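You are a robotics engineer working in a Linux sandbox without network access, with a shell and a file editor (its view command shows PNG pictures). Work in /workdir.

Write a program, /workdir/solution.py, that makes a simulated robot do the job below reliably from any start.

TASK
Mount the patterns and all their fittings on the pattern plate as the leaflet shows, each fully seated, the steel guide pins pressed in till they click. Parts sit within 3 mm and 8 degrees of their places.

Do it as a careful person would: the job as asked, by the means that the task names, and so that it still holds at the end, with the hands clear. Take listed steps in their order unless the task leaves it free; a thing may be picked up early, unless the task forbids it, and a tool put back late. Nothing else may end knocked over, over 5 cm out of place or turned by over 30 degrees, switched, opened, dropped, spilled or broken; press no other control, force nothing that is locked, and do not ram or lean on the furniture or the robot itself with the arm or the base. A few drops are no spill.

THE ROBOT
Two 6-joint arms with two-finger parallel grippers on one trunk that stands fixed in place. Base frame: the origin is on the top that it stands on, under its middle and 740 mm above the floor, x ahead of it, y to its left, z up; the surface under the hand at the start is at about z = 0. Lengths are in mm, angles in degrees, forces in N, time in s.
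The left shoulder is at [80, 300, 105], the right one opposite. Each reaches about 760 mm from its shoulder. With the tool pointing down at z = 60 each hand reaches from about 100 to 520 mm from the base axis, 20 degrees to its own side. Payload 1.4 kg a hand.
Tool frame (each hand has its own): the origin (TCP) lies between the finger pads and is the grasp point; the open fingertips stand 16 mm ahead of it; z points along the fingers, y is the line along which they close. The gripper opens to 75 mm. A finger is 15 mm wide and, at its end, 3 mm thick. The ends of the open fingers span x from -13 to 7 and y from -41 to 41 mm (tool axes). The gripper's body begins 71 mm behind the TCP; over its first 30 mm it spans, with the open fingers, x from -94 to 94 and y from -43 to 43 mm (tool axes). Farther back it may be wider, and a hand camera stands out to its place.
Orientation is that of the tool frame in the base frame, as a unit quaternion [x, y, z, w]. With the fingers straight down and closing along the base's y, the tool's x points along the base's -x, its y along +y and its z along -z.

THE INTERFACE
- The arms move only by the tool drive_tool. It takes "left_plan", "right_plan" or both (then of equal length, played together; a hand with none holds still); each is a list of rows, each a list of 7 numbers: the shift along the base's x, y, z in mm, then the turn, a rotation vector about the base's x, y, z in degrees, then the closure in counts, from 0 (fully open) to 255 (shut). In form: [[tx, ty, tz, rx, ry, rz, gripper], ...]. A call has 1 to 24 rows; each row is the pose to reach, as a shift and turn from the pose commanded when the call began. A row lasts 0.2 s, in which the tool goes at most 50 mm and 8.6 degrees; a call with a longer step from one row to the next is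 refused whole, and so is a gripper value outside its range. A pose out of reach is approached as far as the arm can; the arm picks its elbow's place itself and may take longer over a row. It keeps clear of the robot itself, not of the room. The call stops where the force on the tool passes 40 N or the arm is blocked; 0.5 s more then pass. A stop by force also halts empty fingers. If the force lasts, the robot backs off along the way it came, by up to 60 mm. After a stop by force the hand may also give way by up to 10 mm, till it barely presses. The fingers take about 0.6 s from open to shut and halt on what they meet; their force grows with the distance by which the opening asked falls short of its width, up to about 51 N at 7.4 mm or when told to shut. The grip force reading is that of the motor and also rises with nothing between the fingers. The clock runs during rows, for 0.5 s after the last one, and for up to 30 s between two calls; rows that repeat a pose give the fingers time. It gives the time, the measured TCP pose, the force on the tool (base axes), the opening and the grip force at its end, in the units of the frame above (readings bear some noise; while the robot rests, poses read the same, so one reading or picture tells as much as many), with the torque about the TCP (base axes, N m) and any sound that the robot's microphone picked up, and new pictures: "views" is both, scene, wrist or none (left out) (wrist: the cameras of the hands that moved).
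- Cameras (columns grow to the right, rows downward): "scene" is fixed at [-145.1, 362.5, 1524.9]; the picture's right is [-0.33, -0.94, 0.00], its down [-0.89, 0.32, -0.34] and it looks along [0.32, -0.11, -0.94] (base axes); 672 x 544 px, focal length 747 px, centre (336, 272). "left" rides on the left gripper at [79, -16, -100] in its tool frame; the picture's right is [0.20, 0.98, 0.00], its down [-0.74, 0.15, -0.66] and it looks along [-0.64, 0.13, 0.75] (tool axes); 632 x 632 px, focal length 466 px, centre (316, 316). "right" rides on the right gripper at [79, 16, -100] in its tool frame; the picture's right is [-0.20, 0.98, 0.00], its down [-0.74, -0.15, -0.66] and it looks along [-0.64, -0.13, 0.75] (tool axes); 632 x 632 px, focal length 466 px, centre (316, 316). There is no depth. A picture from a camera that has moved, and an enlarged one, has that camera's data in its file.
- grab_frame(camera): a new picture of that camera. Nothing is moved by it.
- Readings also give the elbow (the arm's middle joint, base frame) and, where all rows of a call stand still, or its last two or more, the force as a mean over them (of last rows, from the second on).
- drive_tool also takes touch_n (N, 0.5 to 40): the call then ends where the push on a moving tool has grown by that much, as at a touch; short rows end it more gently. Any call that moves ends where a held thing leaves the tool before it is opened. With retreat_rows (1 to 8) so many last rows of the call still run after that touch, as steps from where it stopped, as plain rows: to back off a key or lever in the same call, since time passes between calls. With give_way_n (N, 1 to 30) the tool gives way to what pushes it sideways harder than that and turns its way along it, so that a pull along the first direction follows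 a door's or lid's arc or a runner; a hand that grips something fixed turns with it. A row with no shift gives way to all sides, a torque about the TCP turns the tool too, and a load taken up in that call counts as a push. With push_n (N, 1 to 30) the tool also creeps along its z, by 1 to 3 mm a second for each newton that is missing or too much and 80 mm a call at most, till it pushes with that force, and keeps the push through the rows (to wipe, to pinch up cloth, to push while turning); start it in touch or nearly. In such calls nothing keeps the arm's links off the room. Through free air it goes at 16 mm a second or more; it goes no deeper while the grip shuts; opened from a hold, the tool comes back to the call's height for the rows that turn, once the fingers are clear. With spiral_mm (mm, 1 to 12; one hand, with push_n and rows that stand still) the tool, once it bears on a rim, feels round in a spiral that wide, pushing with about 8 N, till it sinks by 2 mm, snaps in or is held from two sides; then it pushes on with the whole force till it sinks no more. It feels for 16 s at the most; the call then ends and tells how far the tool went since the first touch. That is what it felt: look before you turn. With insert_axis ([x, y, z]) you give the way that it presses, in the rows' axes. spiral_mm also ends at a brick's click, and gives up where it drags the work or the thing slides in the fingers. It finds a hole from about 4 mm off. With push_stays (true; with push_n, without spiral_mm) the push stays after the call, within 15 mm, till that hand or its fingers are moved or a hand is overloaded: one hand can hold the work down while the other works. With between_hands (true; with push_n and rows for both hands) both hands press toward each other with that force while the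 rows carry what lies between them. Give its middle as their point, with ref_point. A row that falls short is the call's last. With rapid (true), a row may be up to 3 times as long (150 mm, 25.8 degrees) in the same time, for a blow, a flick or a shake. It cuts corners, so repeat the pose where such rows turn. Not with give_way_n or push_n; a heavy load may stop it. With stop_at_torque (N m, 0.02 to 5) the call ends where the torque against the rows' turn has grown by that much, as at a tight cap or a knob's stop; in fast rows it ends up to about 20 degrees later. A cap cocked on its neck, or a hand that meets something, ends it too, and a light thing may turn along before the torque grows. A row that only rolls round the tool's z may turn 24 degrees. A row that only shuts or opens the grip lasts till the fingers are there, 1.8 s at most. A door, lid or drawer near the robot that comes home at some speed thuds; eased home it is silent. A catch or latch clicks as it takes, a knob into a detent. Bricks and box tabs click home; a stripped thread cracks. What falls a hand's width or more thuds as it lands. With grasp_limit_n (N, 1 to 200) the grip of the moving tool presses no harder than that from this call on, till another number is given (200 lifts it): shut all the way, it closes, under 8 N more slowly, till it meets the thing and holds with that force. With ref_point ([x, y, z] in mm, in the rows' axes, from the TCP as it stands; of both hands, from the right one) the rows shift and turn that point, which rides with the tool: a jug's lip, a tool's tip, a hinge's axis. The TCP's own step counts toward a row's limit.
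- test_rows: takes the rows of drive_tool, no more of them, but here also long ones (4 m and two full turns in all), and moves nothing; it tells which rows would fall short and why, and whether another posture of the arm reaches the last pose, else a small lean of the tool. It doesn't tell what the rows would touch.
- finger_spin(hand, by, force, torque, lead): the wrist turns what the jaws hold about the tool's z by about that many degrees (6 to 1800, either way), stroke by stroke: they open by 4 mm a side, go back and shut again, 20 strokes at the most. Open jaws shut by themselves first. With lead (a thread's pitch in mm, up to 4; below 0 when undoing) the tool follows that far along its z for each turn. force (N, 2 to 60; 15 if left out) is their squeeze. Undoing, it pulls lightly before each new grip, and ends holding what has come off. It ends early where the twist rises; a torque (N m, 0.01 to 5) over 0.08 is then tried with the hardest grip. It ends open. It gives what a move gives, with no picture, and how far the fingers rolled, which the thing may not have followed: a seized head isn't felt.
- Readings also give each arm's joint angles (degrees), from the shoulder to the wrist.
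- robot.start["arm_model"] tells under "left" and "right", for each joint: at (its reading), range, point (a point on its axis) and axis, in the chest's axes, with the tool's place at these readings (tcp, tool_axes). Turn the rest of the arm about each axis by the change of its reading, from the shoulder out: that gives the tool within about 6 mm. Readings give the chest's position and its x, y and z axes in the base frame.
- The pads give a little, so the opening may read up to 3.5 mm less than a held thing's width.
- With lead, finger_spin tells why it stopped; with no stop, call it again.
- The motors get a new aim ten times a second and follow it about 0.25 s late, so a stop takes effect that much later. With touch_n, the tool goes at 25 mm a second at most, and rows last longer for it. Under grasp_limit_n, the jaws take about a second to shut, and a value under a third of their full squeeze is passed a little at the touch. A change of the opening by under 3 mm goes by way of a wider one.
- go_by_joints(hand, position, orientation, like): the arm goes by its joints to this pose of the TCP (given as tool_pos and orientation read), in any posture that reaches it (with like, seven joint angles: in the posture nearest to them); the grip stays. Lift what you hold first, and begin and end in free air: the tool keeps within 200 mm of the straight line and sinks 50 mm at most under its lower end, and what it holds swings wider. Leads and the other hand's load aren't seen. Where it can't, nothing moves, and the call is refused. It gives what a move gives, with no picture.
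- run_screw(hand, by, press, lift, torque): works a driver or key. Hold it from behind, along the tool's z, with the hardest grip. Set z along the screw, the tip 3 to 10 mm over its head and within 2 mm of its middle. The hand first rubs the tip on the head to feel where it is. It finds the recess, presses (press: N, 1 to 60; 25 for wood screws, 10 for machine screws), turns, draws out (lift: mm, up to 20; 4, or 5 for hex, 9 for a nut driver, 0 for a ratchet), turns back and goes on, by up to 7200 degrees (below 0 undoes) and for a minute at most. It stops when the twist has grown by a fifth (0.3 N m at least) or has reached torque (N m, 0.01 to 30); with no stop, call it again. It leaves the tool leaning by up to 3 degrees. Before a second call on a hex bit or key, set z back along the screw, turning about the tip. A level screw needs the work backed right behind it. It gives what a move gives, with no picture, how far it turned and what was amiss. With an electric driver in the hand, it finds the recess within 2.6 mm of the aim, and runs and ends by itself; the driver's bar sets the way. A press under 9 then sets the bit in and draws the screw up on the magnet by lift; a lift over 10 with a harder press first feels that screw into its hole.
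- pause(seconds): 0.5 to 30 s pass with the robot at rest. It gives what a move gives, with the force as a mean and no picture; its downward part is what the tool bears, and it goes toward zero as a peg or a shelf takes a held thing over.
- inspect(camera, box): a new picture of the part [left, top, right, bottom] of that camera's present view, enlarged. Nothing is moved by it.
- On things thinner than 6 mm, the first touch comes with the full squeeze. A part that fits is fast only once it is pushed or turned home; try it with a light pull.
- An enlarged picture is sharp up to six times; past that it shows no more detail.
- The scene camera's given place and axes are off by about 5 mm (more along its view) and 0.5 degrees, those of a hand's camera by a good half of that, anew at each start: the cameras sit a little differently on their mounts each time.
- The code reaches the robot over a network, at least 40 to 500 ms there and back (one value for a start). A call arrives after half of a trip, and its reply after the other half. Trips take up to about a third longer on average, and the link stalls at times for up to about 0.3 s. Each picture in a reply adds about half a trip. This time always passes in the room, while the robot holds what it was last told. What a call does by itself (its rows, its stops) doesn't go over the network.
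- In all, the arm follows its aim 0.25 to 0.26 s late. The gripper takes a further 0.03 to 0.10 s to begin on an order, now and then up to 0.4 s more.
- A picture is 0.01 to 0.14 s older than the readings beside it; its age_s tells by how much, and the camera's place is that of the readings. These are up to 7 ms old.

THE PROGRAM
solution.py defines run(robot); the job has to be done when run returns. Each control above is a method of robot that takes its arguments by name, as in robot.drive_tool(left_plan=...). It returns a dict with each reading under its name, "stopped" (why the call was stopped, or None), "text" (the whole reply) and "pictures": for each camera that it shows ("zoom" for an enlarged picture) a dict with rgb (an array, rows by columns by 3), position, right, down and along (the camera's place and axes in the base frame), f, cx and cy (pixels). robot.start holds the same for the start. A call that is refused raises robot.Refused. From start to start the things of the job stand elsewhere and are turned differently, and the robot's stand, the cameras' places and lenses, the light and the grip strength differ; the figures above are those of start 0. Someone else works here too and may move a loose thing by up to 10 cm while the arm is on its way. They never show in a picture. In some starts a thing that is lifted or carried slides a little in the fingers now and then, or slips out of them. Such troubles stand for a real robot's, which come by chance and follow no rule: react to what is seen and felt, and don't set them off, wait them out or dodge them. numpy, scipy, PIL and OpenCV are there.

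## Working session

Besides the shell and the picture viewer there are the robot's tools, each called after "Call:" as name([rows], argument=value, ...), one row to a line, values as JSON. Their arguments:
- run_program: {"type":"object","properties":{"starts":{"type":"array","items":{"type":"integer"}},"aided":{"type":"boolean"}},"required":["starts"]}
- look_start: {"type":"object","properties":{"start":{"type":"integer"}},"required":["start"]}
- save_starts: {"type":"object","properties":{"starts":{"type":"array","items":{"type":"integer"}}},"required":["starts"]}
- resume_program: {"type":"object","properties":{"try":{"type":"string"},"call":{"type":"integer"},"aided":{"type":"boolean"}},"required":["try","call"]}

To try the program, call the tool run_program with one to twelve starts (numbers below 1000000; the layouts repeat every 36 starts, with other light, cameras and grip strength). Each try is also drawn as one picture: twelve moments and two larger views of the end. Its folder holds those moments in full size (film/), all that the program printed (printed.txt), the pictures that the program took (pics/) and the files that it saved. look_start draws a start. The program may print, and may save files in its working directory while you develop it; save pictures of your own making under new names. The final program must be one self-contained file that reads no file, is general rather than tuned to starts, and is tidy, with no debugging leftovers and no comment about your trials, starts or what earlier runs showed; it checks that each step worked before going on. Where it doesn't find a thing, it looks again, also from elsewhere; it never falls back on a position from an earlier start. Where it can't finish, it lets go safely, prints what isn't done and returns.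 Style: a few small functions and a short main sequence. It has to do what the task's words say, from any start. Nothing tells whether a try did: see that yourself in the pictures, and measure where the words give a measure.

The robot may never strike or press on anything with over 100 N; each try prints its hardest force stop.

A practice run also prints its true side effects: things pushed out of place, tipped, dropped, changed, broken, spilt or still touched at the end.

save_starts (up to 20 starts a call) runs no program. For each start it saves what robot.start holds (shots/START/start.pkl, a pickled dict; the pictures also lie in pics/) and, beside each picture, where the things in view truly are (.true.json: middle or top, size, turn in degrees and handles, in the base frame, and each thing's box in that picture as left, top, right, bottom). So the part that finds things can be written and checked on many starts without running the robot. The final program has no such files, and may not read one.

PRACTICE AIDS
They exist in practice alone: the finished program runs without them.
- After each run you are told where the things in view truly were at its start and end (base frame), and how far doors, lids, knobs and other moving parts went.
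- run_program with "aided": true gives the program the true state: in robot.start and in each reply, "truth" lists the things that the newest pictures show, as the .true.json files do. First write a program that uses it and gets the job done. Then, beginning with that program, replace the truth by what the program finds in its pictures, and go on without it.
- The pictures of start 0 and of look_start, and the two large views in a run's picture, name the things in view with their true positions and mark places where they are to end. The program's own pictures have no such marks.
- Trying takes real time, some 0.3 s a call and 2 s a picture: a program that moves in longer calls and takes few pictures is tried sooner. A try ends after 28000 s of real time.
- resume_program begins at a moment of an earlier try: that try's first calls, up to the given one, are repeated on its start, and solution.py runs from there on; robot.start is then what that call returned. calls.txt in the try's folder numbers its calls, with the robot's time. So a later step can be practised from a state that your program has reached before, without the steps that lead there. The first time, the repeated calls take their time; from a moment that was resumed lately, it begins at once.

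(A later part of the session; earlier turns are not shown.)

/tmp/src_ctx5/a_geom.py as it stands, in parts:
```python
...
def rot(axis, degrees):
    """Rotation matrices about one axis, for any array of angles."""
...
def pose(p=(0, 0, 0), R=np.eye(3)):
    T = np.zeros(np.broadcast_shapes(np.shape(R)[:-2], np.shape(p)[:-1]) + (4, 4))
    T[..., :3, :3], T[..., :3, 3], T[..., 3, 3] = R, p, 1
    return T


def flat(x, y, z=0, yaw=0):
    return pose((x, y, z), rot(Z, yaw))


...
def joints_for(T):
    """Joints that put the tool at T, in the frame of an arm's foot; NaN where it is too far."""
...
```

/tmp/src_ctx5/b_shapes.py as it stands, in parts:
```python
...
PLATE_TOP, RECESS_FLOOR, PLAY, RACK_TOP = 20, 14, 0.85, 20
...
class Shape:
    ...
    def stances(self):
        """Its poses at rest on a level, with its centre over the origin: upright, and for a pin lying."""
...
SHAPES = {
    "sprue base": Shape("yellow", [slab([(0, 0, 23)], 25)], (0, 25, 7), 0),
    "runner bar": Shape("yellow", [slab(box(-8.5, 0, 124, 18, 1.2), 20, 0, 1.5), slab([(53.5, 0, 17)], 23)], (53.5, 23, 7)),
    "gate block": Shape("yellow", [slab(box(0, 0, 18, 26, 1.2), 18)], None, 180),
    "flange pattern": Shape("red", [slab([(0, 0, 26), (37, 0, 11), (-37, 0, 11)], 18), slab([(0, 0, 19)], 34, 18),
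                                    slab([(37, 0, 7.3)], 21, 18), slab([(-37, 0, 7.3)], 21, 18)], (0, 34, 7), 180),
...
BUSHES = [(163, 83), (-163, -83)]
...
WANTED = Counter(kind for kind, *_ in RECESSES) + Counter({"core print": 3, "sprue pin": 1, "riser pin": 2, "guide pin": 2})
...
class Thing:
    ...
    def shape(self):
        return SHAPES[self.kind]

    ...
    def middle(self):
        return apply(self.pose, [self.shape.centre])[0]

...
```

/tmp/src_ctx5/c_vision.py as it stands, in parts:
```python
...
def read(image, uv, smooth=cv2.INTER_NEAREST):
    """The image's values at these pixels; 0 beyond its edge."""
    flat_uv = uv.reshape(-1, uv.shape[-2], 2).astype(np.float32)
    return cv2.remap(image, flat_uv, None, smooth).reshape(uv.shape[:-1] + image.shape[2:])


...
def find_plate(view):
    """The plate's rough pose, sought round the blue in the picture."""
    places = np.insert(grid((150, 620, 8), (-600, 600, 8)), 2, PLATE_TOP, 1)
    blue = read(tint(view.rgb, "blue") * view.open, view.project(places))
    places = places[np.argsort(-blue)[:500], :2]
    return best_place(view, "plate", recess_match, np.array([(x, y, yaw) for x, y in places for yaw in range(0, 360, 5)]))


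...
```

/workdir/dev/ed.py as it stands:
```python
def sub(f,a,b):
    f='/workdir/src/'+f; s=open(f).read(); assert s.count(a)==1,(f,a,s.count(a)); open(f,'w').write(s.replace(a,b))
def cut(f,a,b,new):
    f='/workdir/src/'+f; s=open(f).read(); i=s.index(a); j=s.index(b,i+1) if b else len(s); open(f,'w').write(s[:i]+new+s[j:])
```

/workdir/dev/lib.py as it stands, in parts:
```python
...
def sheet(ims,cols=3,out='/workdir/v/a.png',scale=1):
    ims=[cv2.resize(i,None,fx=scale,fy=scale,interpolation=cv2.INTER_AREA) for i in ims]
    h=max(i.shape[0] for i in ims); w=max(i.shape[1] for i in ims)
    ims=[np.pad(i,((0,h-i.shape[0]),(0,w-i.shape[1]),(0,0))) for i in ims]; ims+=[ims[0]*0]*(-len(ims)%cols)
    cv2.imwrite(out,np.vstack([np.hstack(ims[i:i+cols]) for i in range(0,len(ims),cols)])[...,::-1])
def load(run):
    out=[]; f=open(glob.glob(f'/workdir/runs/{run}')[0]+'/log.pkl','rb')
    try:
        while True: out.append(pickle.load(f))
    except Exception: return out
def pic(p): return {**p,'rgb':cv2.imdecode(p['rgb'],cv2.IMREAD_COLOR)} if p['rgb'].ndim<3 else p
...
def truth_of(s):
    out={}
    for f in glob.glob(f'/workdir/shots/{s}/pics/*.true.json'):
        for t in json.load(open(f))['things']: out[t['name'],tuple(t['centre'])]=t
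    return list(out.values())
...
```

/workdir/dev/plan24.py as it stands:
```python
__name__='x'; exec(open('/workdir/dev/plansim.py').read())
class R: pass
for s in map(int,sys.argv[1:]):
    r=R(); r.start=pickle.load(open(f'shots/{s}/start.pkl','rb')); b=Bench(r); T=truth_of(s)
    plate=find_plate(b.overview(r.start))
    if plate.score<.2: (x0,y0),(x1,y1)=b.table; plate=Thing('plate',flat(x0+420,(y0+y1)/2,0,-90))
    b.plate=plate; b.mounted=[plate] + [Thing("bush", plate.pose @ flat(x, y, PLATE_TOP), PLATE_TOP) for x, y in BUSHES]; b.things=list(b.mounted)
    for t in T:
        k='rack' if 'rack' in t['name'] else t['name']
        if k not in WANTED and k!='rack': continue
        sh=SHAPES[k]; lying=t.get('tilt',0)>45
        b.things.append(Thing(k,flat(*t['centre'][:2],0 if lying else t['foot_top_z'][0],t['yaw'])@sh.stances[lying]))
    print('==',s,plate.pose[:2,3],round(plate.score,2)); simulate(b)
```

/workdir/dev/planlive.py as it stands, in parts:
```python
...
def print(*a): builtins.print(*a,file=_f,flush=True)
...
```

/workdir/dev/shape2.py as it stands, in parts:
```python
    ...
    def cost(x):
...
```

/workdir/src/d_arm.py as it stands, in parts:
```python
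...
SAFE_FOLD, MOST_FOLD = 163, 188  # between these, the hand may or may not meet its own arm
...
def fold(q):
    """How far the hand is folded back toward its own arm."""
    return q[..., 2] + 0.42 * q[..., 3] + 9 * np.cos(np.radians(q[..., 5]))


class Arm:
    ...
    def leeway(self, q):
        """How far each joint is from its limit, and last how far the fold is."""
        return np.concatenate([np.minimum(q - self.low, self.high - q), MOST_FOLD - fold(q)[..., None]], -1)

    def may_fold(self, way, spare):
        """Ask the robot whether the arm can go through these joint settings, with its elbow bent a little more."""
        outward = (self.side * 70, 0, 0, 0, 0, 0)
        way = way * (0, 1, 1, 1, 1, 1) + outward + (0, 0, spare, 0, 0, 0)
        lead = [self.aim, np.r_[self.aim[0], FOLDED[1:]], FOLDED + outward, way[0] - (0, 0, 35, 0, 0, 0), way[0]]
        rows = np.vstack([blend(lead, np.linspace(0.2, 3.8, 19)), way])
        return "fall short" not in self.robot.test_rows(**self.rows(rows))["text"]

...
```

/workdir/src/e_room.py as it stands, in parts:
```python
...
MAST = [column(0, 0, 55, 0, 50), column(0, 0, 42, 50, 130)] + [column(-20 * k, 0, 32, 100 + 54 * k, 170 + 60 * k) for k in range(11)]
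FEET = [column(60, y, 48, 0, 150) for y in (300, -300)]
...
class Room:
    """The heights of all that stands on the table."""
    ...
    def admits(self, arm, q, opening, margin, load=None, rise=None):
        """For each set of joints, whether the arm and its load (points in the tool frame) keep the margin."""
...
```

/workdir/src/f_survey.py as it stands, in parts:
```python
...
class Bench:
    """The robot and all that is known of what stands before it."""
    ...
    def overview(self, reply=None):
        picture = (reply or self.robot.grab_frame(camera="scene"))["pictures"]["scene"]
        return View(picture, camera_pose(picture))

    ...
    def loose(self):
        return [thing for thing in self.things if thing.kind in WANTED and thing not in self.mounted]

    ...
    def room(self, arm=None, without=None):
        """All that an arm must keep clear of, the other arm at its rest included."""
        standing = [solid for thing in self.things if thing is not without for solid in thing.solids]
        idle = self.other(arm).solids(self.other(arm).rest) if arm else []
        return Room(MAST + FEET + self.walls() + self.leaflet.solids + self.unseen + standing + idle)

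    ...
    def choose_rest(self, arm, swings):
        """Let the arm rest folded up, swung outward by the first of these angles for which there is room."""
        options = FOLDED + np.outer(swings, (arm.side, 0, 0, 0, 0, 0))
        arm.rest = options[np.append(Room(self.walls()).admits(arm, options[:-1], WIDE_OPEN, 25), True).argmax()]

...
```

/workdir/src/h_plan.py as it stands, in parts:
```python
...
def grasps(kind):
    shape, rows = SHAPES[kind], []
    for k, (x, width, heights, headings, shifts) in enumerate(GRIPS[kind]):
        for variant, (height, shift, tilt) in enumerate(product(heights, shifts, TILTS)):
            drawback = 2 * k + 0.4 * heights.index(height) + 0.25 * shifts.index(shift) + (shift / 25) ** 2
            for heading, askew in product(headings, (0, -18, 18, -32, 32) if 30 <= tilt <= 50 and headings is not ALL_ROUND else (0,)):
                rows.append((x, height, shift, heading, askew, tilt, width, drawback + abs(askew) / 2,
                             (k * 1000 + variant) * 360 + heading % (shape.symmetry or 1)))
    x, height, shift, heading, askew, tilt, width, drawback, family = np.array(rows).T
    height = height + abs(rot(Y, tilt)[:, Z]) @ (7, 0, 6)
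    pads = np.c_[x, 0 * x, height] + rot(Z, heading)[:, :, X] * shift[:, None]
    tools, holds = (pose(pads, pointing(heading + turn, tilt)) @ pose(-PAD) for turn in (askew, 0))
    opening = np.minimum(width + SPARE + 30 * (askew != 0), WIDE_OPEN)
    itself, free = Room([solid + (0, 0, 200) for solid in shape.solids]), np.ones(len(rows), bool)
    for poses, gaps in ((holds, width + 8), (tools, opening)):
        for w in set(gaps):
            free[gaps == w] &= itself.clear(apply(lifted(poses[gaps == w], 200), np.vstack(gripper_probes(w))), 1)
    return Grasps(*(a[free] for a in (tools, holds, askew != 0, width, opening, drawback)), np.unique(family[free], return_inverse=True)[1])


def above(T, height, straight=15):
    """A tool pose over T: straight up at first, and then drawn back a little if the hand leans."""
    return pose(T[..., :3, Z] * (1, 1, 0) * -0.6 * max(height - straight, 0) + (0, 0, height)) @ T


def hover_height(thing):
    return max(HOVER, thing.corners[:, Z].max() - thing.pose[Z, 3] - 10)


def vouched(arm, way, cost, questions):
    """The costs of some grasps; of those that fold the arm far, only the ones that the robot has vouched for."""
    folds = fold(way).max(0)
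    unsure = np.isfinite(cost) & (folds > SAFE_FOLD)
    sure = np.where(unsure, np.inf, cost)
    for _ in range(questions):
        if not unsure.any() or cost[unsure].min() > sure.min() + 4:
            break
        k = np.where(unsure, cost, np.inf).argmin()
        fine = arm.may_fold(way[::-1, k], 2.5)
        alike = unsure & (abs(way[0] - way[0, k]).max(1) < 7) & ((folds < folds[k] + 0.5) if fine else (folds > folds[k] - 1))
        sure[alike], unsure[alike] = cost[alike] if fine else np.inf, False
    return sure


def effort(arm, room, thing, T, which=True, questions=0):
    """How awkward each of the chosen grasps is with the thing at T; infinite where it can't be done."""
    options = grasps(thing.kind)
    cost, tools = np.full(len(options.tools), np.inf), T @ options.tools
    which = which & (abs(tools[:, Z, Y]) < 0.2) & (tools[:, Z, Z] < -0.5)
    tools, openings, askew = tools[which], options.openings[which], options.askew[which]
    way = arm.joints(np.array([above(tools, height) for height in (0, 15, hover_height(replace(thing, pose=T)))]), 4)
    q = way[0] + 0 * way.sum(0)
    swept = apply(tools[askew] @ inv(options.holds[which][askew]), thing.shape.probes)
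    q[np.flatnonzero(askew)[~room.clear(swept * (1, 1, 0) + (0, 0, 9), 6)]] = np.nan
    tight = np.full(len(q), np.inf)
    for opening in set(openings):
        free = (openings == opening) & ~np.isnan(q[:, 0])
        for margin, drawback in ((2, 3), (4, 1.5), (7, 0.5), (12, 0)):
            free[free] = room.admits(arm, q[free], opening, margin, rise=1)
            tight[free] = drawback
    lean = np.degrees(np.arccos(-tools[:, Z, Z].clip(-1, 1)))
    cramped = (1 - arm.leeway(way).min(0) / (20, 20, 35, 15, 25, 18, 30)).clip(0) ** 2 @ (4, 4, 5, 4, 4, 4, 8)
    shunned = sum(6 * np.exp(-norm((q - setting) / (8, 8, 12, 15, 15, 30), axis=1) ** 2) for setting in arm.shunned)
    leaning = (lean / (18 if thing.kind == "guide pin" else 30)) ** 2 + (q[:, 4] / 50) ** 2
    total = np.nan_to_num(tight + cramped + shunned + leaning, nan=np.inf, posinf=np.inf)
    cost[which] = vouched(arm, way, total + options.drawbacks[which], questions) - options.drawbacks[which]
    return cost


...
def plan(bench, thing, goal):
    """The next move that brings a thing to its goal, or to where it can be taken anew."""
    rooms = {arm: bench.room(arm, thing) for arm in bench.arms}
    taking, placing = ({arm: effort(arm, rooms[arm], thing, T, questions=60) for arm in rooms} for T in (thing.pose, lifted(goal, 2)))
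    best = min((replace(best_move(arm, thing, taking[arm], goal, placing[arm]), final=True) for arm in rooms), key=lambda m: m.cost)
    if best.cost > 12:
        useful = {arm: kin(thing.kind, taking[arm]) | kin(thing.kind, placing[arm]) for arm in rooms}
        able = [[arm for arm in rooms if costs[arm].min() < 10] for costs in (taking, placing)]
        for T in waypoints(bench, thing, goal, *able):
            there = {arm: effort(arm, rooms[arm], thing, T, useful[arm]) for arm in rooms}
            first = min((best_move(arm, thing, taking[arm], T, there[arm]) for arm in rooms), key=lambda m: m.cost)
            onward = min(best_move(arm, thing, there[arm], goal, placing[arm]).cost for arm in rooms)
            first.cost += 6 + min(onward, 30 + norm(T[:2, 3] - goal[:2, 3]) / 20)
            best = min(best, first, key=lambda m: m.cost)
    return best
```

```bash
cd /workdir; cat > dev/gp.py <<'EOF'
_out=pickle.load(open('/workdir/runs/035_start8/probe.pkl','rb'))
_D=np.array([(s,*q) for s,q,w in _out if 'body' in w and q[2]>0])
def _feat(q,s): return np.stack([q[...,1]/60,q[...,3]/45,q[...,4]*s/45,q[...,5]*s/55],-1)
_F=_feat(_D[:,1:],_D[:,0]); _y=fold(_D[:,1:])-177
_K=lambda A,B:np.exp(-.5*((A[:,None]-B)**2).sum(-1))
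_Ki=inv(_K(_F,_F)+.05*np.eye(len(_F))); _a=_Ki@_y
def room_to_fold(q,s):
    q=np.nan_to_num(q); return (177+_K(_feat(q.reshape(-1,6),s),_F)@_a).reshape(q.shape[:-1])-fold(q)
if __name__=='gp': print('LOO',np.percentile(abs(_a/np.diag(_Ki)),[50,75,90,99]))
EOF
cat > dev/near.py <<'EOF'
__name__='x'; exec(open('/workdir/dev/plansim.py').read()); __name__='gp'; exec(open('/workdir/dev/gp.py').read())
class R: pass
def bench_truth(s):
    r=R(); r.start=pickle.load(open(f'shots/{s}/start.pkl','rb')); b=Bench(r); T=truth_of(s)
    plate=find_plate(b.overview(r.start))
    if plate.score<.2: (x0,y0),(x1,y1)=b.table; plate=Thing('plate',flat(x0+420,(y0+y1)/2,0,-90))
    b.plate=plate; b.mounted=[plate] + [Thing("bush", plate.pose @ flat(x, y, PLATE_TOP), PLATE_TOP) for x, y in BUSHES]; b.things=list(b.mounted)
    for t in T:
        k='rack' if 'rack' in t['name'] else t['name']
        if k not in WANTED and k!='rack': continue
        sh=SHAPES[k]; lying=t.get('tilt',0)>45
        b.things.append(Thing(k,flat(*t['centre'][:2],0 if lying else t['foot_top_z'][0],t['yaw'])@sh.stances[lying]))
    for a in b.arms: b.choose_rest(a,(70,35,0))
    b.unseen=[]; return b
EOF
cat > dev/near1.py <<'EOF'
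exec(open('/workdir/dev/near.py').read())
np.set_printoptions(precision=0)
for s in (8,10,12,13,20,22):
    b=bench_truth(s)
    for t in b.loose():
        for arm in b.arms:
            r=norm(t.middle[:2]-arm.foot[:2,3])
            if r>130: continue
            G=grasps(t.kind); tools=t.pose@G.tools; room=b.room(arm,t)
            q=joints_for(inv(arm.foot)@tools)
            lim=(arm.leeway(q)[:,:6]>1).all(1); fr=room_to_fold(q,arm.side)
            ok=lim&(fr>0)
            adm=ok.copy()
            for o in set(G.openings): m=ok&(G.openings==o); adm[m]=room.admits(arm,q[m],o,2,rise=1)
            print('==',s,t.kind,t.middle,round(r),arm.name,len(q),'limits',lim.sum(),'fold',ok.sum(),'room',adm.sum())
            sc=np.minimum(fr,arm.leeway(q)[:,:6].min(1))
            for k in np.flatnonzero(adm)[np.argsort(-sc[adm])][:4]:
                T=tools[k]; qs=joints_for(inv(arm.foot)@np.array([above(T,h) for h in (15,45)]))
                print('    q',q[k],'spare %.1f'%fr[k],'lean %.0f'%np.degrees(np.arccos(-T[2,2])),'tcp z %.0f'%T[2,3],'above: spare',room_to_fold(qs,arm.side),'lim',arm.leeway(qs)[:,:6].min(1))
EOF
python3 dev/near1.py
```

```text
LOO [1.66 2.95 4.75 8.51]
== 8 riser pin [ 141. -312.   31.] 82 right 4104 limits 1972 fold 269 room 65
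    q [-15.  24. 125.  81.  -2.   2.] spare 4.9 lean 50 tcp z 45 above: spare [5. 9.] lim [ 2. -6.]
    q [-15.  23. 126.  80.  -2.   2.] spare 4.0 lean 50 tcp z 45 above: spare [4. 8.] lim [ 2. -6.]
    q [-25.  22. 126.  82.  -6.   5.] spare 4.3 lean 50 tcp z 54 above: spare [4. 8.] lim [ 1. -7.]
    q [-15.  18. 127.  81.  -2.   2.] spare 3.8 lean 45 tcp z 55 above: spare [4. 9.] lim [ 2. -6.]
== 10 core print [148. 264.  16.] 95 left 4104 limits 2144 fold 451 room 69
    q [-54.  18. 130.  75. -13.  13.] spare 2.4 lean 45 tcp z 37 above: spare [3. 7.] lim [ 8. -0.]
    q [-54.  19. 131.  74. -13.  13.] spare 2.3 lean 45 tcp z 34 above: spare [3. 7.] lim [8. 0.]
    q [ -8.   6. 132.  71.   5.  -9.] spare 2.2 lean 30 tcp z 37 above: spare [3. 6.] lim [11.  3.]
    q [ -8.   7. 133.  70.   5.  -9.] spare 2.2 lean 30 tcp z 34 above: spare [3. 6.] lim [12.  4.]
== 12 core print [ 116. -200.   16.] 115 right 4104 limits 2195 fold 708 room 259
    q [ 65.  20. 124.  77.   2.  -3.] spare 7.5 lean 40 tcp z 37 above: spare [ 8. 12.] lim [ 6. -2.]
    q [ 65.  20. 124.  76.   2.  -3.] spare 7.5 lean 40 tcp z 34 above: spare [ 8. 12.] lim [ 7. -1.]
    q [ 65.  21. 124.  75.   2.  -3.] spare 7.4 lean 40 tcp z 31 above: spare [ 8. 12.] lim [ 7. -0.]
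    q [ 49.  10. 128.  72.  -5.   9.] spare 6.5 lean 30 tcp z 37 above: spare [ 7. 11.] lim [11.  3.]
== 12 riser pin [ 159. -324.   31.] 102 right 4104 limits 2099 fold 509 room 236
    q [-31.  15. 125.  79.  -7.   9.] spare 6.5 lean 40 tcp z 55 above: spare [ 7. 11.] lim [ 3. -5.]
    q [-21.  15. 125.  80.  -4.   4.] spare 6.2 lean 40 tcp z 55 above: spare [ 7. 11.] lim [ 3. -5.]
    q [-21.  17. 125.  78.  -4.   4.] spare 5.9 lean 40 tcp z 46 above: spare [ 6. 11.] lim [ 5. -3.]
    q [-40.  18. 126.  80. -12.  12.] spare 6.3 lean 45 tcp z 55 above: spare [ 6. 10.] lim [ 2. -5.]
== 13 gate block [ 134. -252.    9.] 88 right 1680 limits 612 fold 92 room 6
    q [-12.  11. 139.  67. -16.  19.] spare 0.4 lean 40 tcp z 24 above: spare [0. 2.] lim [15.  6.]
    q [-12.  10. 139.  68. -16.  19.] spare 0.4 lean 40 tcp z 26 above: spare [0. 2.] lim [14.  6.]
    q [-12.  10. 139.  68. -16.  19.] spare 0.3 lean 40 tcp z 28 above: spare [-0.  2.] lim [14.  5.]
    q [-12.  10. 140.  67. -16.  20.] spare 0.2 lean 40 tcp z 24 above: spare [-0.  1.] lim [15.  6.]
== 20 bearing pattern [-34. 212.  25.] 129 left 272 limits 104 fold 35 room 23
    q [-151.   10.  124.   75.   -7.   12.] spare 7.6 lean 30 tcp z 51 above: spare [ 9. 14.] lim [ 7. -0.]
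    q [-152.   20.  121.   78.   -8.   10.] spare 10.7 lean 40 tcp z 44 above: spare [11. 16.] lim [ 4. -3.]
    q [-151.   10.  125.   73.   -7.   12.] spare 7.2 lean 30 tcp z 44 above: spare [ 8. 13.] lim [9. 2.]
    q [-110.   -6.  137.   66.   11.  -34.] spare 7.0 lean 20 tcp z 40 above: spare [7. 8.] lim [16.  9.]
== 20 riser pin [ -19. -259.   31.] 89 right 4104 limits 1679 fold 275 room 127
    q [149.  20. 125.  79.  -1.   1.] spare 5.3 lean 45 tcp z 46 above: spare [ 6. 10.] lim [ 3. -5.]
    q [149.  22. 126.  78.  -1.   1.] spare 5.3 lean 45 tcp z 38 above: spare [5. 9.] lim [ 5. -3.]
    q [139.  24. 125.  80.  -6.   5.] spare 5.3 lean 50 tcp z 45 above: spare [5. 9.] lim [ 2. -6.]
    q [139.  25. 124.  81.  -5.   5.] spare 6.2 lean 50 tcp z 45 above: spare [ 6. 10.] lim [ 2. -6.]
== 22 core print [ 118. -227.   16.] 93 right 4104 limits 2075 fold 420 room 90
    q [ 61.  22. 125.  77.   4.  -4.] spare 5.7 lean 45 tcp z 37 above: spare [ 6. 10.] lim [ 5. -3.]
    q [ 61.  23. 126.  77.   4.  -4.] spare 5.7 lean 45 tcp z 34 above: spare [ 6. 10.] lim [ 6. -2.]
    q [ 61.  21. 126.  77.   4.  -4.] spare 4.8 lean 45 tcp z 37 above: spare [5. 9.] lim [ 5. -2.]
    q [ 61.  22. 127.  76.   4.  -4.] spare 4.8 lean 45 tcp z 34 above: spare [5. 9.] lim [ 6. -2.]
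```

```bash
cd /workdir; cat > dev/near2.py <<'EOF'
exec(open('/workdir/dev/near.py').read())
np.set_printoptions(precision=0)
b=bench_truth(20)
print([(j['range']) for j in b.robot.start['arm_model']['left']['joints']] if 'joints' in b.robot.start['arm_model']['left'] else b.robot.start['arm_model']['left'])
t=[t for t in b.loose() if t.kind=='riser pin' and t.middle[0]<0][0]; arm=b.arms[1]; room=b.room(arm,t); G=grasps(t.kind)
tilt=np.degrees(np.arcsin(-G.holds[:,2,0])).round()
for x in (200,250,300,350,400,450):
    c=effort(arm,Room(MAST+FEET),t,flat(x,-300))
    print(x,[(int(a),round(float(c[tilt==a].min()),1)) for a in sorted(set(tilt))])
EOF
python3 dev/near2.py
```

```text
LOO [1.66 2.95 4.75 8.51]
{'at': [0.4, 25.63, 0.0, 74.67, 80.82, 89.65, 0.49], 'range': [[-148.0, 173.0], [-88.0, 118.0], [0.0, 0.0], [2.0, 175.0], [-88.0, 88.0], [2.0, 178.0], [-118.0, 118.0]], 'point': [[60.0, 300.0, -40.9], [80.0, 299.8, 0.0], [80.0, 299.8, 0.0], [194.2, 299.0, 238.1], [446.0, 297.3, 253.3], [484.0, 297.0, 178.5], [443.8, 297.1, 144.0]], 'axis': [[0.0, 0.0, -1.0], [0.007, 1.0, 0.0], [0.0, 0.0, 0.0], [0.007, 1.0, 0.0], [0.007, 1.0, 0.0], [0.9998, -0.007, -0.0195], [0.0196, 0.0059, 0.9998]], 'slides': [False, False, False, False, False, False, False], 'tcp': [397.3, 296.3, 13.9], 'tool_axes': [[-0.9998, -0.0015, 0.0196], [-0.0016, 1.0, -0.0059], [-0.0196, -0.0059, -0.9998]]}
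200 [(-90, inf), (-60, inf), (-50, inf), (-45, inf), (-40, inf), (-30, inf), (-20, inf), (-10, inf), (0, inf), (10, inf), (20, inf), (30, inf), (40, inf), (45, inf), (50, inf), (55, inf), (60, inf), (75, inf), (90, inf)]
250 [(-90, inf), (-60, inf), (-50, inf), (-45, inf), (-40, inf), (-30, 2.2), (-20, 0.8), (-10, 0.2), (0, 0.0), (10, 0.3), (20, 0.8), (30, 1.7), (40, 3.9), (45, inf), (50, inf), (55, inf), (60, inf), (75, inf), (90, inf)]
300 [(-90, inf), (-60, inf), (-50, 4.0), (-45, 2.9), (-40, 2.3), (-30, 1.3), (-20, 0.6), (-10, 0.1), (0, 0.0), (10, 0.1), (20, 0.5), (30, 1.3), (40, 2.4), (45, 3.0), (50, 3.8), (55, 4.6), (60, inf), (75, inf), (90, inf)]
350 [(-90, inf), (-60, inf), (-50, 3.7), (-45, 3.0), (-40, 2.4), (-30, 1.3), (-20, 0.6), (-10, 0.1), (0, 0.0), (10, 0.1), (20, 0.4), (30, 1.0), (40, 2.0), (45, 2.7), (50, 3.6), (55, 4.4), (60, inf), (75, inf), (90, inf)]
400 [(-90, inf), (-60, inf), (-50, 3.7), (-45, 3.0), (-40, 2.4), (-30, 1.4), (-20, 0.6), (-10, 0.1), (0, 0.0), (10, 0.1), (20, 0.4), (30, 1.0), (40, 1.8), (45, 2.3), (50, 3.1), (55, 4.0), (60, inf), (75, inf), (90, inf)]
450 [(-90, inf), (-60, inf), (-50, 3.8), (-45, 3.0), (-40, 2.4), (-30, 1.4), (-20, 0.6), (-10, 0.2), (0, 0.0), (10, 0.1), (20, 0.4), (30, 1.0), (40, 1.8), (45, 2.3), (50, 2.8), (55, 3.4), (60, inf), (75, inf), (90, inf)]
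```

```bash
cd /workdir; for d in runs/032_start*; do echo "== $d"; grep -n -B3 -A4 'slipped\|left the tool' $d/dbg.txt | cut -c1-170; done | head -120; grep -c . runs/032_start*/dbg.txt
```

```text
== runs/032_start1
== runs/032_start10
90-      settle [ 0.3 -0.2 -1.  -0.1 -0.1  0.1]
91-      settle [-0.6 -0.3  0.5  0.   0.1  0. ]
92-    grip 44.3 46.0 [ 0.  -0.1 -1.4 -0.1  0.  -0. ] [-1.5, 0.4, 1.0]
93:FAILURE 250 sprue base it slipped out of the fingers
94:   [stopped] 251 stopped in row 2 (right hand): the held thing left the tool; the commanded pose is now the measured one
95-FAILURE 251 sprue base the arm was stopped short
96-    new sprue base [515.8 -68.2  12.5] 0.82 1.0
97-  sprue base [516. -68.  12.] up 1.0 left c4.7 w46.0 tilt 30 pad [ 0.  0. 15.] final True [353. 222.] call 261
98-    take [-0.3  0.1  4.  -0.3 -0.5  1. ] 1.0 [-0.6 -0.4  0.   0.   0.  -0.2]
== runs/032_start2
== runs/032_start3
90-      settle [ 0.   0.6  0.3 -0.1 -0.   0.1]
91-    grip 29.6 30.0 [ 0.3 -0.5 -0.1  0.   0.1 -0.1] [-0.1, -1.5, 0.5]
92-    held [ 1.5 -0.3  0.  -0.4  0.5  0.3] 126 4
93:FAILURE 276 bearing pattern it slipped out of the fingers
94-FAILURE 362 bearing pattern it is nowhere to be seen
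95-FAILURE 415 bearing pattern it is nowhere to be seen
96-FAILURE 470 bearing pattern it is nowhere to be seen
97-FAILURE 525 bearing pattern it is nowhere to be seen
98-FAILURE 578 bearing pattern it is nowhere to be seen
99:A bearing pattern could not be mounted: it slipped out of the fingers; it is nowhere to be seen.
== runs/032_start4
== runs/032_start5
== runs/032_start6
== runs/032_start7
runs/032_start1/dbg.txt:68
runs/032_start10/dbg.txt:341
runs/032_start2/dbg.txt:391
runs/032_start3/dbg.txt:99
runs/032_start4/dbg.txt:515
runs/032_start5/dbg.txt:487
runs/032_start6/dbg.txt:23
runs/032_start7/dbg.txt:59
```

```bash
cd /workdir; cp -r src dev/src_ctx6; cat > /tmp/e.py <<'EOF'
exec(open('/workdir/dev/ed.py').read())
import re
cut('h_plan.py','def above(T','def hover_height','')
sub('d_arm.py','''    def may_fold(self, way, spare):''','''    def above(self, T, height, straight=15):
        """A tool pose over T: straight up at first, then drawn back if the hand leans, and eased if the wrist is at its end."""
        beyond = max(height - straight, 0)
        T = pose(T[..., :3, Z] * (1, 1, 0) * -0.6 * beyond + (0, 0, height)) @ T
        q = np.nan_to_num(joints_for(inv(self.foot) @ T) - self.errors[6:12])
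        ease = np.clip(2.5 * (q[..., 3] - self.high[3] + 6), 0, 0.7 * beyond)
        return pose(T[..., :3, 3], rot(Z, q[..., 0]) @ rot(Y, -ease) @ rot(Z, -q[..., 0]) @ T[..., :3, :3])

    def may_fold(self, way, spare):''')
for f in ('h_plan.py','i_handle.py','j_main.py'):
    p='/workdir/src/'+f; s=open(p).read(); s=re.sub(r'(?<![\w.])above\(','arm.above(',s); open(p,'w').write(s)
sub('h_plan.py','if 30 <= tilt <= 50 and','if 30 <= abs(tilt) <= 50 and')
sub('h_plan.py','abs(tools[:, Z, Y]) < 0.2','abs(tools[:, Z, Y]) < 0.55')
sub('h_plan.py','''+ (q[:, 4] / 50) ** 2''','''+ (q[:, 4] / 50) ** 2 + (tools[:, Z, Y] / 0.15) ** 2''')
cut('h_plan.py','    for _ in range(questions):','        k = np.where','''    for _ in range(questions):
        if not unsure.any() or cost[unsure].min() > sure.min() + 4 or passed > 8:
            break
''')
sub('h_plan.py','    sure = np.where(unsure, np.inf, cost)\n','    sure, passed = np.where(unsure, np.inf, cost), 0\n')
sub('h_plan.py','''cost[alike] if fine else np.inf, False
''','''cost[alike] if fine else np.inf, False
        passed += fine
''')
sub('h_plan.py','questions=60','questions=120')
EOF
python3 /tmp/e.py; sed -i 's/^def _mf(s,way,spare).*/exec(open("\/workdir\/dev\/gp.py").read())\ndef _mf(s,way,spare): ASK[0]+=1; return room_to_fold(way,s.side).min()>spare/' dev/plansim.py; sed -i 's/above(T,h)/arm.above(T,h)/' dev/near1.py; python3 dev/near1.py; python3 dev/plan24.py 6 8 10 12 13 20 22 | grep '==\|FAIL\|!!'
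```

```text
LOO [1.66 2.95 4.75 8.51]
== 8 riser pin [ 141. -312.   31.] 82 right 4104 limits 1972 fold 269 room 65
    q [-15.  24. 125.  81.  -2.   2.] spare 4.9 lean 50 tcp z 45 above: spare [5. 6.] lim [2. 2.]
    q [-15.  23. 126.  80.  -2.   2.] spare 4.0 lean 50 tcp z 45 above: spare [4. 5.] lim [2. 2.]
    q [-25.  22. 126.  82.  -6.   5.] spare 4.3 lean 50 tcp z 54 above: spare [4. 6.] lim [ 1. -0.]
    q [-15.  18. 127.  81.  -2.   2.] spare 3.8 lean 45 tcp z 55 above: spare [4. 6.] lim [2. 1.]
== 10 core print [148. 264.  16.] 95 left 4104 limits 2144 fold 451 room 69
    q [-54.  18. 130.  75. -13.  13.] spare 2.4 lean 45 tcp z 37 above: spare [3. 4.] lim [8. 5.]
    q [-54.  19. 131.  74. -13.  13.] spare 2.3 lean 45 tcp z 34 above: spare [3. 4.] lim [8. 5.]
    q [ -8.   6. 132.  71.   5.  -9.] spare 2.2 lean 30 tcp z 37 above: spare [3. 5.] lim [11.  6.]
    q [ -8.   7. 133.  70.   5.  -9.] spare 2.2 lean 30 tcp z 34 above: spare [3. 5.] lim [12.  6.]
== 12 core print [ 116. -200.   16.] 115 right 4104 limits 2195 fold 708 room 259
    q [ 65.  20. 124.  77.   2.  -3.] spare 7.5 lean 40 tcp z 37 above: spare [8. 8.] lim [6. 7.]
    q [ 65.  20. 124.  76.   2.  -3.] spare 7.5 lean 40 tcp z 34 above: spare [8. 8.] lim [7. 7.]
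    q [ 65.  21. 124.  75.   2.  -3.] spare 7.4 lean 40 tcp z 31 above: spare [8. 8.] lim [7. 7.]
    q [ 49.  10. 128.  72.  -5.   9.] spare 6.5 lean 30 tcp z 37 above: spare [7. 9.] lim [11.  6.]
== 12 riser pin [ 159. -324.   31.] 102 right 4104 limits 2099 fold 509 room 236
    q [-31.  15. 125.  79.  -7.   9.] spare 6.5 lean 40 tcp z 55 above: spare [7. 8.] lim [3. 4.]
    q [-21.  15. 125.  80.  -4.   4.] spare 6.2 lean 40 tcp z 55 above: spare [7. 8.] lim [3. 3.]
    q [-21.  17. 125.  78.  -4.   4.] spare 5.9 lean 40 tcp z 46 above: spare [6. 7.] lim [5. 6.]
    q [-40.  18. 126.  80. -12.  12.] spare 6.3 lean 45 tcp z 55 above: spare [6. 8.] lim [2. 3.]
== 13 gate block [ 134. -252.    9.] 88 right 2448 limits 1335 fold 277 room 42
    q [  8.  16. 133.  70.  -9.  10.] spare 2.5 lean 40 tcp z 24 above: spare [2. 4.] lim [12.  6.]
    q [  8.  16. 133.  71.  -9.  10.] spare 2.5 lean 40 tcp z 26 above: spare [2. 4.] lim [11.  6.]
    q [  8.  15. 132.  71.  -9.  10.] spare 2.4 lean 40 tcp z 28 above: spare [2. 4.] lim [11.  6.]
    q [  9.  16. 133.  70.  -9.  11.] spare 2.3 lean 40 tcp z 24 above: spare [2. 4.] lim [12.  6.]
== 20 bearing pattern [-34. 212.  25.] 129 left 400 limits 198 fold 97 room 51
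    q [-135.   11.  123.   76.    1.   -2.] spare 9.2 lean 30 tcp z 51 above: spare [10. 10.] lim [6. 8.]
    q [-135.   12.  123.   75.    1.   -2.] spare 8.9 lean 30 tcp z 44 above: spare [10. 11.] lim [8. 7.]
    q [-142.   11.  123.   76.   -3.    4.] spare 8.7 lean 30 tcp z 51 above: spare [10. 10.] lim [6. 8.]
    q [-161.   17.  124.   76.  -14.   17.] spare 8.5 lean 40 tcp z 44 above: spare [9. 9.] lim [6. 7.]
== 20 riser pin [ -19. -259.   31.] 89 right 4104 limits 1679 fold 275 room 127
    q [149.  20. 125.  79.  -1.   1.] spare 5.3 lean 45 tcp z 46 above: spare [6. 6.] lim [3. 3.]
    q [149.  22. 126.  78.  -1.   1.] spare 5.3 lean 45 tcp z 38 above: spare [5. 6.] lim [5. 5.]
    q [139.  24. 125.  80.  -6.   5.] spare 5.3 lean 50 tcp z 45 above: spare [5. 6.] lim [2. 2.]
    q [139.  25. 124.  81.  -5.   5.] spare 6.2 lean 50 tcp z 45 above: spare [6. 7.] lim [2. 2.]
== 22 core print [ 118. -227.   16.] 93 right 4104 limits 2075 fold 420 room 90
    q [ 61.  22. 125.  77.   4.  -4.] spare 5.7 lean 45 tcp z 37 above: spare [6. 6.] lim [5. 6.]
    q [ 61.  23. 126.  77.   4.  -4.] spare 5.7 lean 45 tcp z 34 above: spare [6. 6.] lim [6. 6.]
    q [ 61.  21. 126.  77.   4.  -4.] spare 4.8 lean 45 tcp z 37 above: spare [5. 5.] lim [5. 6.]
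    q [ 61.  22. 127.  76.   4.  -4.] spare 4.8 lean 45 tcp z 34 above: spare [5. 5.] lim [6. 6.]
== 6 [350. -95.] 0
== 8 [350.   2.] 0.37
  runner bar      [188. 395.  12.] | l c8.7 w34 t20/20 fold[167.  80.] el[143.  45.] !!  0.4s ask 9
  gate block      [ 189. -399.    9.] | r c3.4 w18 t10/10 fold[168. 131.] el[144. 102.] !!  0.5s ask 9
  riser pin       [ 141. -312.   31.] | r c13.2 w28 t-45/-45 fold[169.  90.] el[128.  75.] !!  2.4s ask 51
== 10 [354. 230.] 0.43
  runner bar      [603. 680.  12.] | ASKEWl c26.5 w18 t45/45 via [245. 621.] fold[ 63. 125.] el[ 41. 103.] !! | l c0.0 w18 t0/0 fold[122. 139.] el[100. 116.]  1.1s ask 0
  gate block      [197. 270.   9.] | l c14.3 w26 t0/0 via [303. 476.] fold[174. 140.] el[147. 119.] !! | l c2.6 w18 t0/0 fold[138. 144.] el[106. 111.]  1.7s ask 10
  core print      [148. 264.  16.] FAIL  1.8s ask 42
== 12 [344. -90.] 0.44
  runner bar      [182. 380.  12.] | l c14.3 w18 t10/10 via [420. 308.] fold[172. 123.] el[147. 100.] !! | l c6.0 w18 t30/30 fold[124.  81.] el[101.  52.]  1.9s ask 9
  gate block      [ 181. -230.    9.] | r c5.8 w18 t0/0 fold[174. 114.] el[147.  79.] !!  0.3s ask 12
  core print      [ 116. -200.   16.] | r c3.4 w22 t-20/-20 fold[171. 105.] el[135.  81.] !!  0.5s ask 11
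  riser pin       [ 159. -324.   31.] | r c5.0 w28 t-30/-30 fold[170. 147.] el[130. 126.] !!  0.5s ask 27
== 13 [346. 220.] 0.34
  gate block      [ 134. -252.    9.] | ASKEWr c39.1 w26 t-40/-40 via [193. -17.] fold[170. 143.] el[131. 122.] !! | l c2.8 w18 t10/10 fold[130. 131.] el[105. 102.]  3.0s ask 20
== 20 [246. 104.] 0.33
  flange pattern  [166. 450.  17.] | l c0.3 w38 t0/0 fold[164. 143.] el[132. 113.] !!  0.3s ask 14
  bearing pattern [-34. 212.  25.] | l c4.3 w30 t-20/-20 fold[168. 159.] el[130. 121.] !!  0.2s ask 16
  gate block      [445. -72.   9.] | l c14.0 w18 t20/20 via [395. 327.] fold[ 81. 142.] el[ 47. 119.] !! | l c2.6 w18 t0/0 fold[129. 160.] el[ 95. 129.]  2.1s ask 0
  riser pin       [ -19. -259.   31.] | r c15.8 w28 t-40/-40 via [ 294. -159.] fold[170. 150.] el[128. 123.] !! | l c2.2 w28 t-20/-20 fold[ 82. 156.] el[ 54. 119.]  3.7s ask 66
== 22 [ 348. -184.] 0.4
  sprue base      [ 676. -531.   12.] | r c8.7 w46 t45/45 fold[ 60. 154.] el[ 37. 140.] !!  0.2s ask 0
  gate block      [ 188. -385.    9.] | r c3.2 w18 t10/10 fold[169. 126.] el[146.  97.] !!  0.3s ask 9
  core print      [ 118. -227.   16.] | r c7.6 w22 t-40/-40 fold[168. 120.] el[128.  93.] !!  0.5s ask 33
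```

```bash
cd /workdir; cat > /tmp/e.py <<'EOF'
exec(open('/workdir/dev/ed.py').read())
cut('h_plan.py','def vouched','def effort','''def vouched(arm, way, cost, spare):
    """The costs of some grasps; of those that fold the arm far, only the ones that the robot has vouched for."""
    folds = fold(way).max(0)
    unsure = np.isfinite(cost) & (folds > SAFE_FOLD)
    sure, answers = np.where(unsure, np.inf, cost), []
    while unsure.any() and cost[unsure].min() < sure.min() + 4 and sum(answers) < 8 and len(answers) < 120:
        k = np.where(unsure, cost, np.inf).argmin()
        answers.append(fine := arm.may_fold(way[::-1, k], spare))
        alike = unsure & (abs(way[0] - way[0, k]).max(1) < 7) & ((folds < folds[k] + 0.5) if fine else (folds > folds[k] - 1))
        sure[alike], unsure[alike] = cost[alike] if fine else np.inf, False
    return vouched(arm, way, cost + 6, 1) if answers and sure.min() == np.inf and spare > 1 else sure


''')
sub('h_plan.py','which=True, questions=0','which=True, ask=False')
sub('h_plan.py','''    cost[which] = vouched(arm, way, total + options.drawbacks[which], questions) - options.drawbacks[which]
''','''    total[(fold(way).max(0) > SAFE_FOLD) & (not ask)] = np.inf
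    cost[which] = vouched(arm, way, total + options.drawbacks[which], 2.5) - options.drawbacks[which]
''')
sub('h_plan.py','questions=120','ask=True')
EOF
python3 /tmp/e.py; python3 dev/plan24.py 10 13 | grep '==\|FAIL\|!!'; ls runs/032_start2/pics | tail -30; ls runs/032_start2/pics | wc -l; tail -32 runs/032_start2/dbg.txt | cut -c1-150; du -sh runs; df -h . | tail -1
```

```text
== 10 [354. 230.] 0.43
  runner bar      [603. 680.  12.] | ASKEWl c27.1 w18 t45/45 via [230. 607.] fold[ 63. 135.] el[ 41. 116.] !! | l c0.6 w18 t-10/-10 fold[130. 140.] el[111. 116.]  1.7s ask 0
  gate block      [197. 270.   9.] | l c14.3 w26 t0/0 via [286. 491.] fold[174. 138.] el[147. 107.] !! | l c2.6 w18 t0/0 fold[140. 144.] el[113. 111.]  2.9s ask 9
  core print      [148. 264.  16.] | l c17.7 w22 t-45/-45 fold[171. 130.] el[130. 100.] !!  3.2s ask 83
== 13 [346. 220.] 0.34
  gate block      [ 134. -252.    9.] | ASKEWr c38.6 w26 t-40/-40 via [329. -99.] fold[170. 140.] el[131. 127.] !! | l c3.8 w18 t10/10 fold[ 86. 131.] el[ 51. 102.]  3.7s ask 20
0
   check 735 flange pattern [-0.2  0.7  0.2 -0.1 -0.   0.3] 0.3 40 1
    plate [-0.8 -1.6  0.3  0.3 -0.3 -0.3] 0.81 636 [0.1 0.1 0.2 0.1 0.1 0. ]
   check 735 wheel pattern [-0.3  1.  -1.3 -0.2 -0.2 -0.1] -1.2 39 1
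    plate [-0.1 -1.1  0.4  0.3 -0.3 -0.3] 0.81 639 [0.1 0.1 0.3 0.1 0.1 0. ]
   check 735 bearing pattern [ 0.1  0.9  1.  -0.  -0.   0. ] 1.1 53 22
    plate [-0.9 -1.1 -0.4  0.3 -0.3 -0.3] 0.81 634 [0.1 0.1 0.2 0.1 0.1 0. ]
   check 735 lever pattern [ 0.  -0.3  0.1 -0.2  0.   0.4] 0.2 56 0
    plate [ 0.8  1.9  0.1  0.  -0.5  0.2] 0.7 570 [0.  0.1 0.2 0.1 0.1 0. ]
   check 737 gate block [ 0.3 -0.9  0.1  0.  -0.  -0.3] 0.1 39 1
    plate [-0.1 -1.4  0.9  0.3 -0.3 -0.3] 0.81 635 [0.1 0.1 0.3 0.1 0.1 0. ]
   check 737 gate block [-0.9 -0.2 -0.3 -0.  -0.  -0.1] -0.3 33 0
    plate [-0.3 -0.2  0.1  0.1 -0.2 -0.1] 0.81 668 [0.1 0.1 0.2 0.1 0.1 0. ]
   check 737 gate block [-0.7  0.2 -0.4 -0.1 -0.1 -0.1] -0.3 20 0
    plate [-0.8 -1.4  0.1  0.3 -0.3 -0.3] 0.81 635 [0.1 0.1 0.2 0.1 0.1 0. ]
   check 737 gate block [-0.9 -0.5  0.   0.  -0.1 -0. ] 0.1 32 3
    plate [-0.2 -1.7  1.   0.3 -0.3 -0.3] 0.81 635 [0.1 0.1 0.3 0.1 0.1 0. ]
   check 737 core print [-0.2  0.9 -0.1 -0.1  0.   0. ] -0.1 32 4
    plate [-0.9 -1.7  0.3  0.3 -0.3 -0.3] 0.81 638 [0.1 0.1 0.2 0.1 0.1 0. ]
   check 737 core print [ 0.5 -0.4  0.   0.1 -0.1 -0. ] 0.0 39 6
    plate [-0.9 -1.2 -0.3  0.3 -0.3 -0.3] 0.81 636 [0.1 0.1 0.2 0.1 0.1 0. ]
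   check 737 core print [-0.3 -0.2  0.   0.1  0.  -0. ] 0.0 44 0
    plate [-0.7 -1.5  0.4  0.3 -0.3 -0.3] 0.81 635 [0.1 0.1 0.2 0.1 0.1 0. ]
   check 737 sprue pin [-0.2 -0.3  0.1 -0.   0.3 -0. ] 0.1 53 0
    plate [ 0.1 -1.5  1.   0.3 -0.3 -0.3] 0.81 636 [0.1 0.1 0.3 0.1 0.1 0. ]
   check 737 riser pin [-0.   0.2  0.3  0.   0.   0. ] 0.3 48 2
    plate [ 0.2 -1.1  0.7  0.3 -0.3 -0.3] 0.81 634 [0.1 0.1 0.4 0.1 0.1 0. ]
   check 737 guide pin [ 0.   1.3  0.4 -0.4  0.4 -0. ] 0.4 36 1
    plate [-0.6  1.4 -0.6 -0.4 -0.2 -0.1] 0.88 274 [0.3 0.2 0.4 0.1 0.1 0.1]
   check 743 riser pin [-0.1  0.  -0.1  0.2  0.1 -0. ] -0.0 61 0
    plate [-0.6  1.2 -0.3 -0.4 -0.2 -0.1] 0.88 274 [0.3 0.2 0.4 0.1 0.1 0.1]
   check 743 guide pin [ 0.2  0.  -0.   0.2  0.2 -0. ] 0.0 68 1
DONE {} cpu 79
604M	runs
/dev/vda        252G  2.1G   80G   3% /ls: cannot access 'runs/032_start2/pics': No such file or directory
ls: cannot access 'runs/032_start2/pics': No such file or directory
```

```bash
cd /workdir; ls runs/032_start2 runs/032_start2/film runs/031_start0 runs/030_start0 | head -90; ls -la runs/*/log.pkl
```

```text
runs/030_start0:
calls.txt
dbg.txt
film.png
fits.pkl
printed.txt
solution.py

runs/031_start0:
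calls.txt
dbg.txt
film.png
fits.pkl
log.pkl
printed.txt
snap_730.pkl
snap_758.pkl
snap_787.pkl
snap_817.pkl
snap_895.pkl
solution.py

runs/032_start2:
calls.txt
dbg.txt
film.png
fits.pkl
printed.txt
snap_131.pkl
snap_160.pkl
snap_192.pkl
snap_231.pkl
snap_261.pkl
snap_299.pkl
snap_330.pkl
snap_362.pkl
snap_390.pkl
snap_422.pkl
snap_480.pkl
snap_509.pkl
snap_538.pkl
snap_568.pkl
snap_597.pkl
snap_625.pkl
snap_655.pkl
snap_690.pkl
snap_729.pkl
snap_98.pkl
solution.py
-rw-r--r-- 1 agent agent  6586644 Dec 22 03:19 runs/009_start7/log.pkl
-rw-r--r-- 1 agent agent    14483 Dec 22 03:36 runs/011_start0/log.pkl
-rw-r--r-- 1 agent agent    14483 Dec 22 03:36 runs/011_start3/log.pkl
-rw-r--r-- 1 agent agent    14483 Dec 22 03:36 runs/011_start7/log.pkl
-rw-r--r-- 1 agent agent 13992143 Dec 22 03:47 runs/012_start0/log.pkl
-rw-r--r-- 1 agent agent 24339922 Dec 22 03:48 runs/012_start10/log.pkl
-rw-r--r-- 1 agent agent 10729568 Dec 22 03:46 runs/012_start21/log.pkl
-rw-r--r-- 1 agent agent  3967465 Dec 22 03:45 runs/012_start22/log.pkl
-rw-r--r-- 1 agent agent 13977551 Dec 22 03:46 runs/012_start3/log.pkl
-rw-r--r-- 1 agent agent 17908981 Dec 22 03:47 runs/012_start4/log.pkl
-rw-r--r-- 1 agent agent 11649386 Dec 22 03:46 runs/012_start6/log.pkl
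-rw-r--r-- 1 agent agent 22680324 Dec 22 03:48 runs/012_start7/log.pkl
-rw-r--r-- 1 agent agent 22156505 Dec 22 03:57 runs/013_start0/log.pkl
-rw-r--r-- 1 agent agent 22809136 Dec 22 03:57 runs/013_start10/log.pkl
-rw-r--r-- 1 agent agent 22121655 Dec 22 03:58 runs/013_start21/log.pkl
-rw-r--r-- 1 agent agent 23333418 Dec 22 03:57 runs/013_start22/log.pkl
-rw-r--r-- 1 agent agent 22312552 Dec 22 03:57 runs/013_start3/log.pkl
-rw-r--r-- 1 agent agent 22868885 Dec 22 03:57 runs/013_start4/log.pkl
-rw-r--r-- 1 agent agent  9066235 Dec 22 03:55 runs/013_start6/log.pkl
-rw-r--r-- 1 agent agent 24479833 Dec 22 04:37 runs/014_start0/log.pkl
-rw-r--r-- 1 agent agent  1208533 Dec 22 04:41 runs/015_start0/log.pkl
-rw-r--r-- 1 agent agent 12512042 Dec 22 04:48 runs/016_start0/log.pkl
-rw-r--r-- 1 agent agent   689026 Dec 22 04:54 runs/017_start0/log.pkl
-rw-r--r-- 1 agent agent   437967 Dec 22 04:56 runs/018_start0/log.pkl
-rw-r--r-- 1 agent agent   680036 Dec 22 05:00 runs/019_start0/log.pkl
-rw-r--r-- 1 agent agent  5651764 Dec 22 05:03 runs/020_start0/log.pkl
-rw-r--r-- 1 agent agent 17679601 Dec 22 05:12 runs/021_start0/log.pkl
-rw-r--r-- 1 agent agent   856975 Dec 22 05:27 runs/023_start0/log.pkl
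-rw-r--r-- 1 agent agent 27687391 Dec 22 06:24 runs/025_start0/log.pkl
-rw-r--r-- 1 agent agent 34164864 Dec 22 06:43 runs/026_start0/log.pkl
-rw-r--r-- 1 agent agent  5280782 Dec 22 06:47 runs/027_start0/log.pkl
-rw-r--r-- 1 agent agent 29525781 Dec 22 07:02 runs/028_start0/log.pkl
-rw-r--r-- 1 agent agent 21488053 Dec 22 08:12 runs/031_start0/log.pkl
-rw-r--r-- 1 agent agent 32495694 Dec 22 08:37 runs/032_start6/log.pkl
-rw-r--r-- 1 agent agent 40335343 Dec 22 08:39 runs/032_start7/log.pkl
-rw-r--r-- 1 agent agent  3843459 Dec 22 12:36 runs/034_start7/log.pklls: cannot access 'runs/032_start2/film': No such file or directory
```

```bash
cd /workdir; cat > /tmp/p.py <<'EOF'
exec(open('/workdir/dev/lib.py').read())
L=load('031_start0'); P=[(n,pic(p)) for n,_,_,r in L for p in r['pictures'].values()]
print([n for n,_ in P])
ims=[p['rgb'] for n,p in P if n>880][:40]
sheet([ims[i] for i in (0,2,4,6,8,9) if i<len(ims)],3,scale=.8)
EOF
python3 /tmp/p.py
```

```text
[0, 734, 736, 744, 746, 749, 758, 762, 764, 772, 774, 777, 787, 791, 793, 801, 804, 807, 817, 821, 823, 831, 833, 837, 843, 850, 857, 864, 870, 877, 895, 899, 901, 909, 911, 915, 922, 929, 936, 942, 956, 970, 972, 980, 982, 985, 1004]
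```

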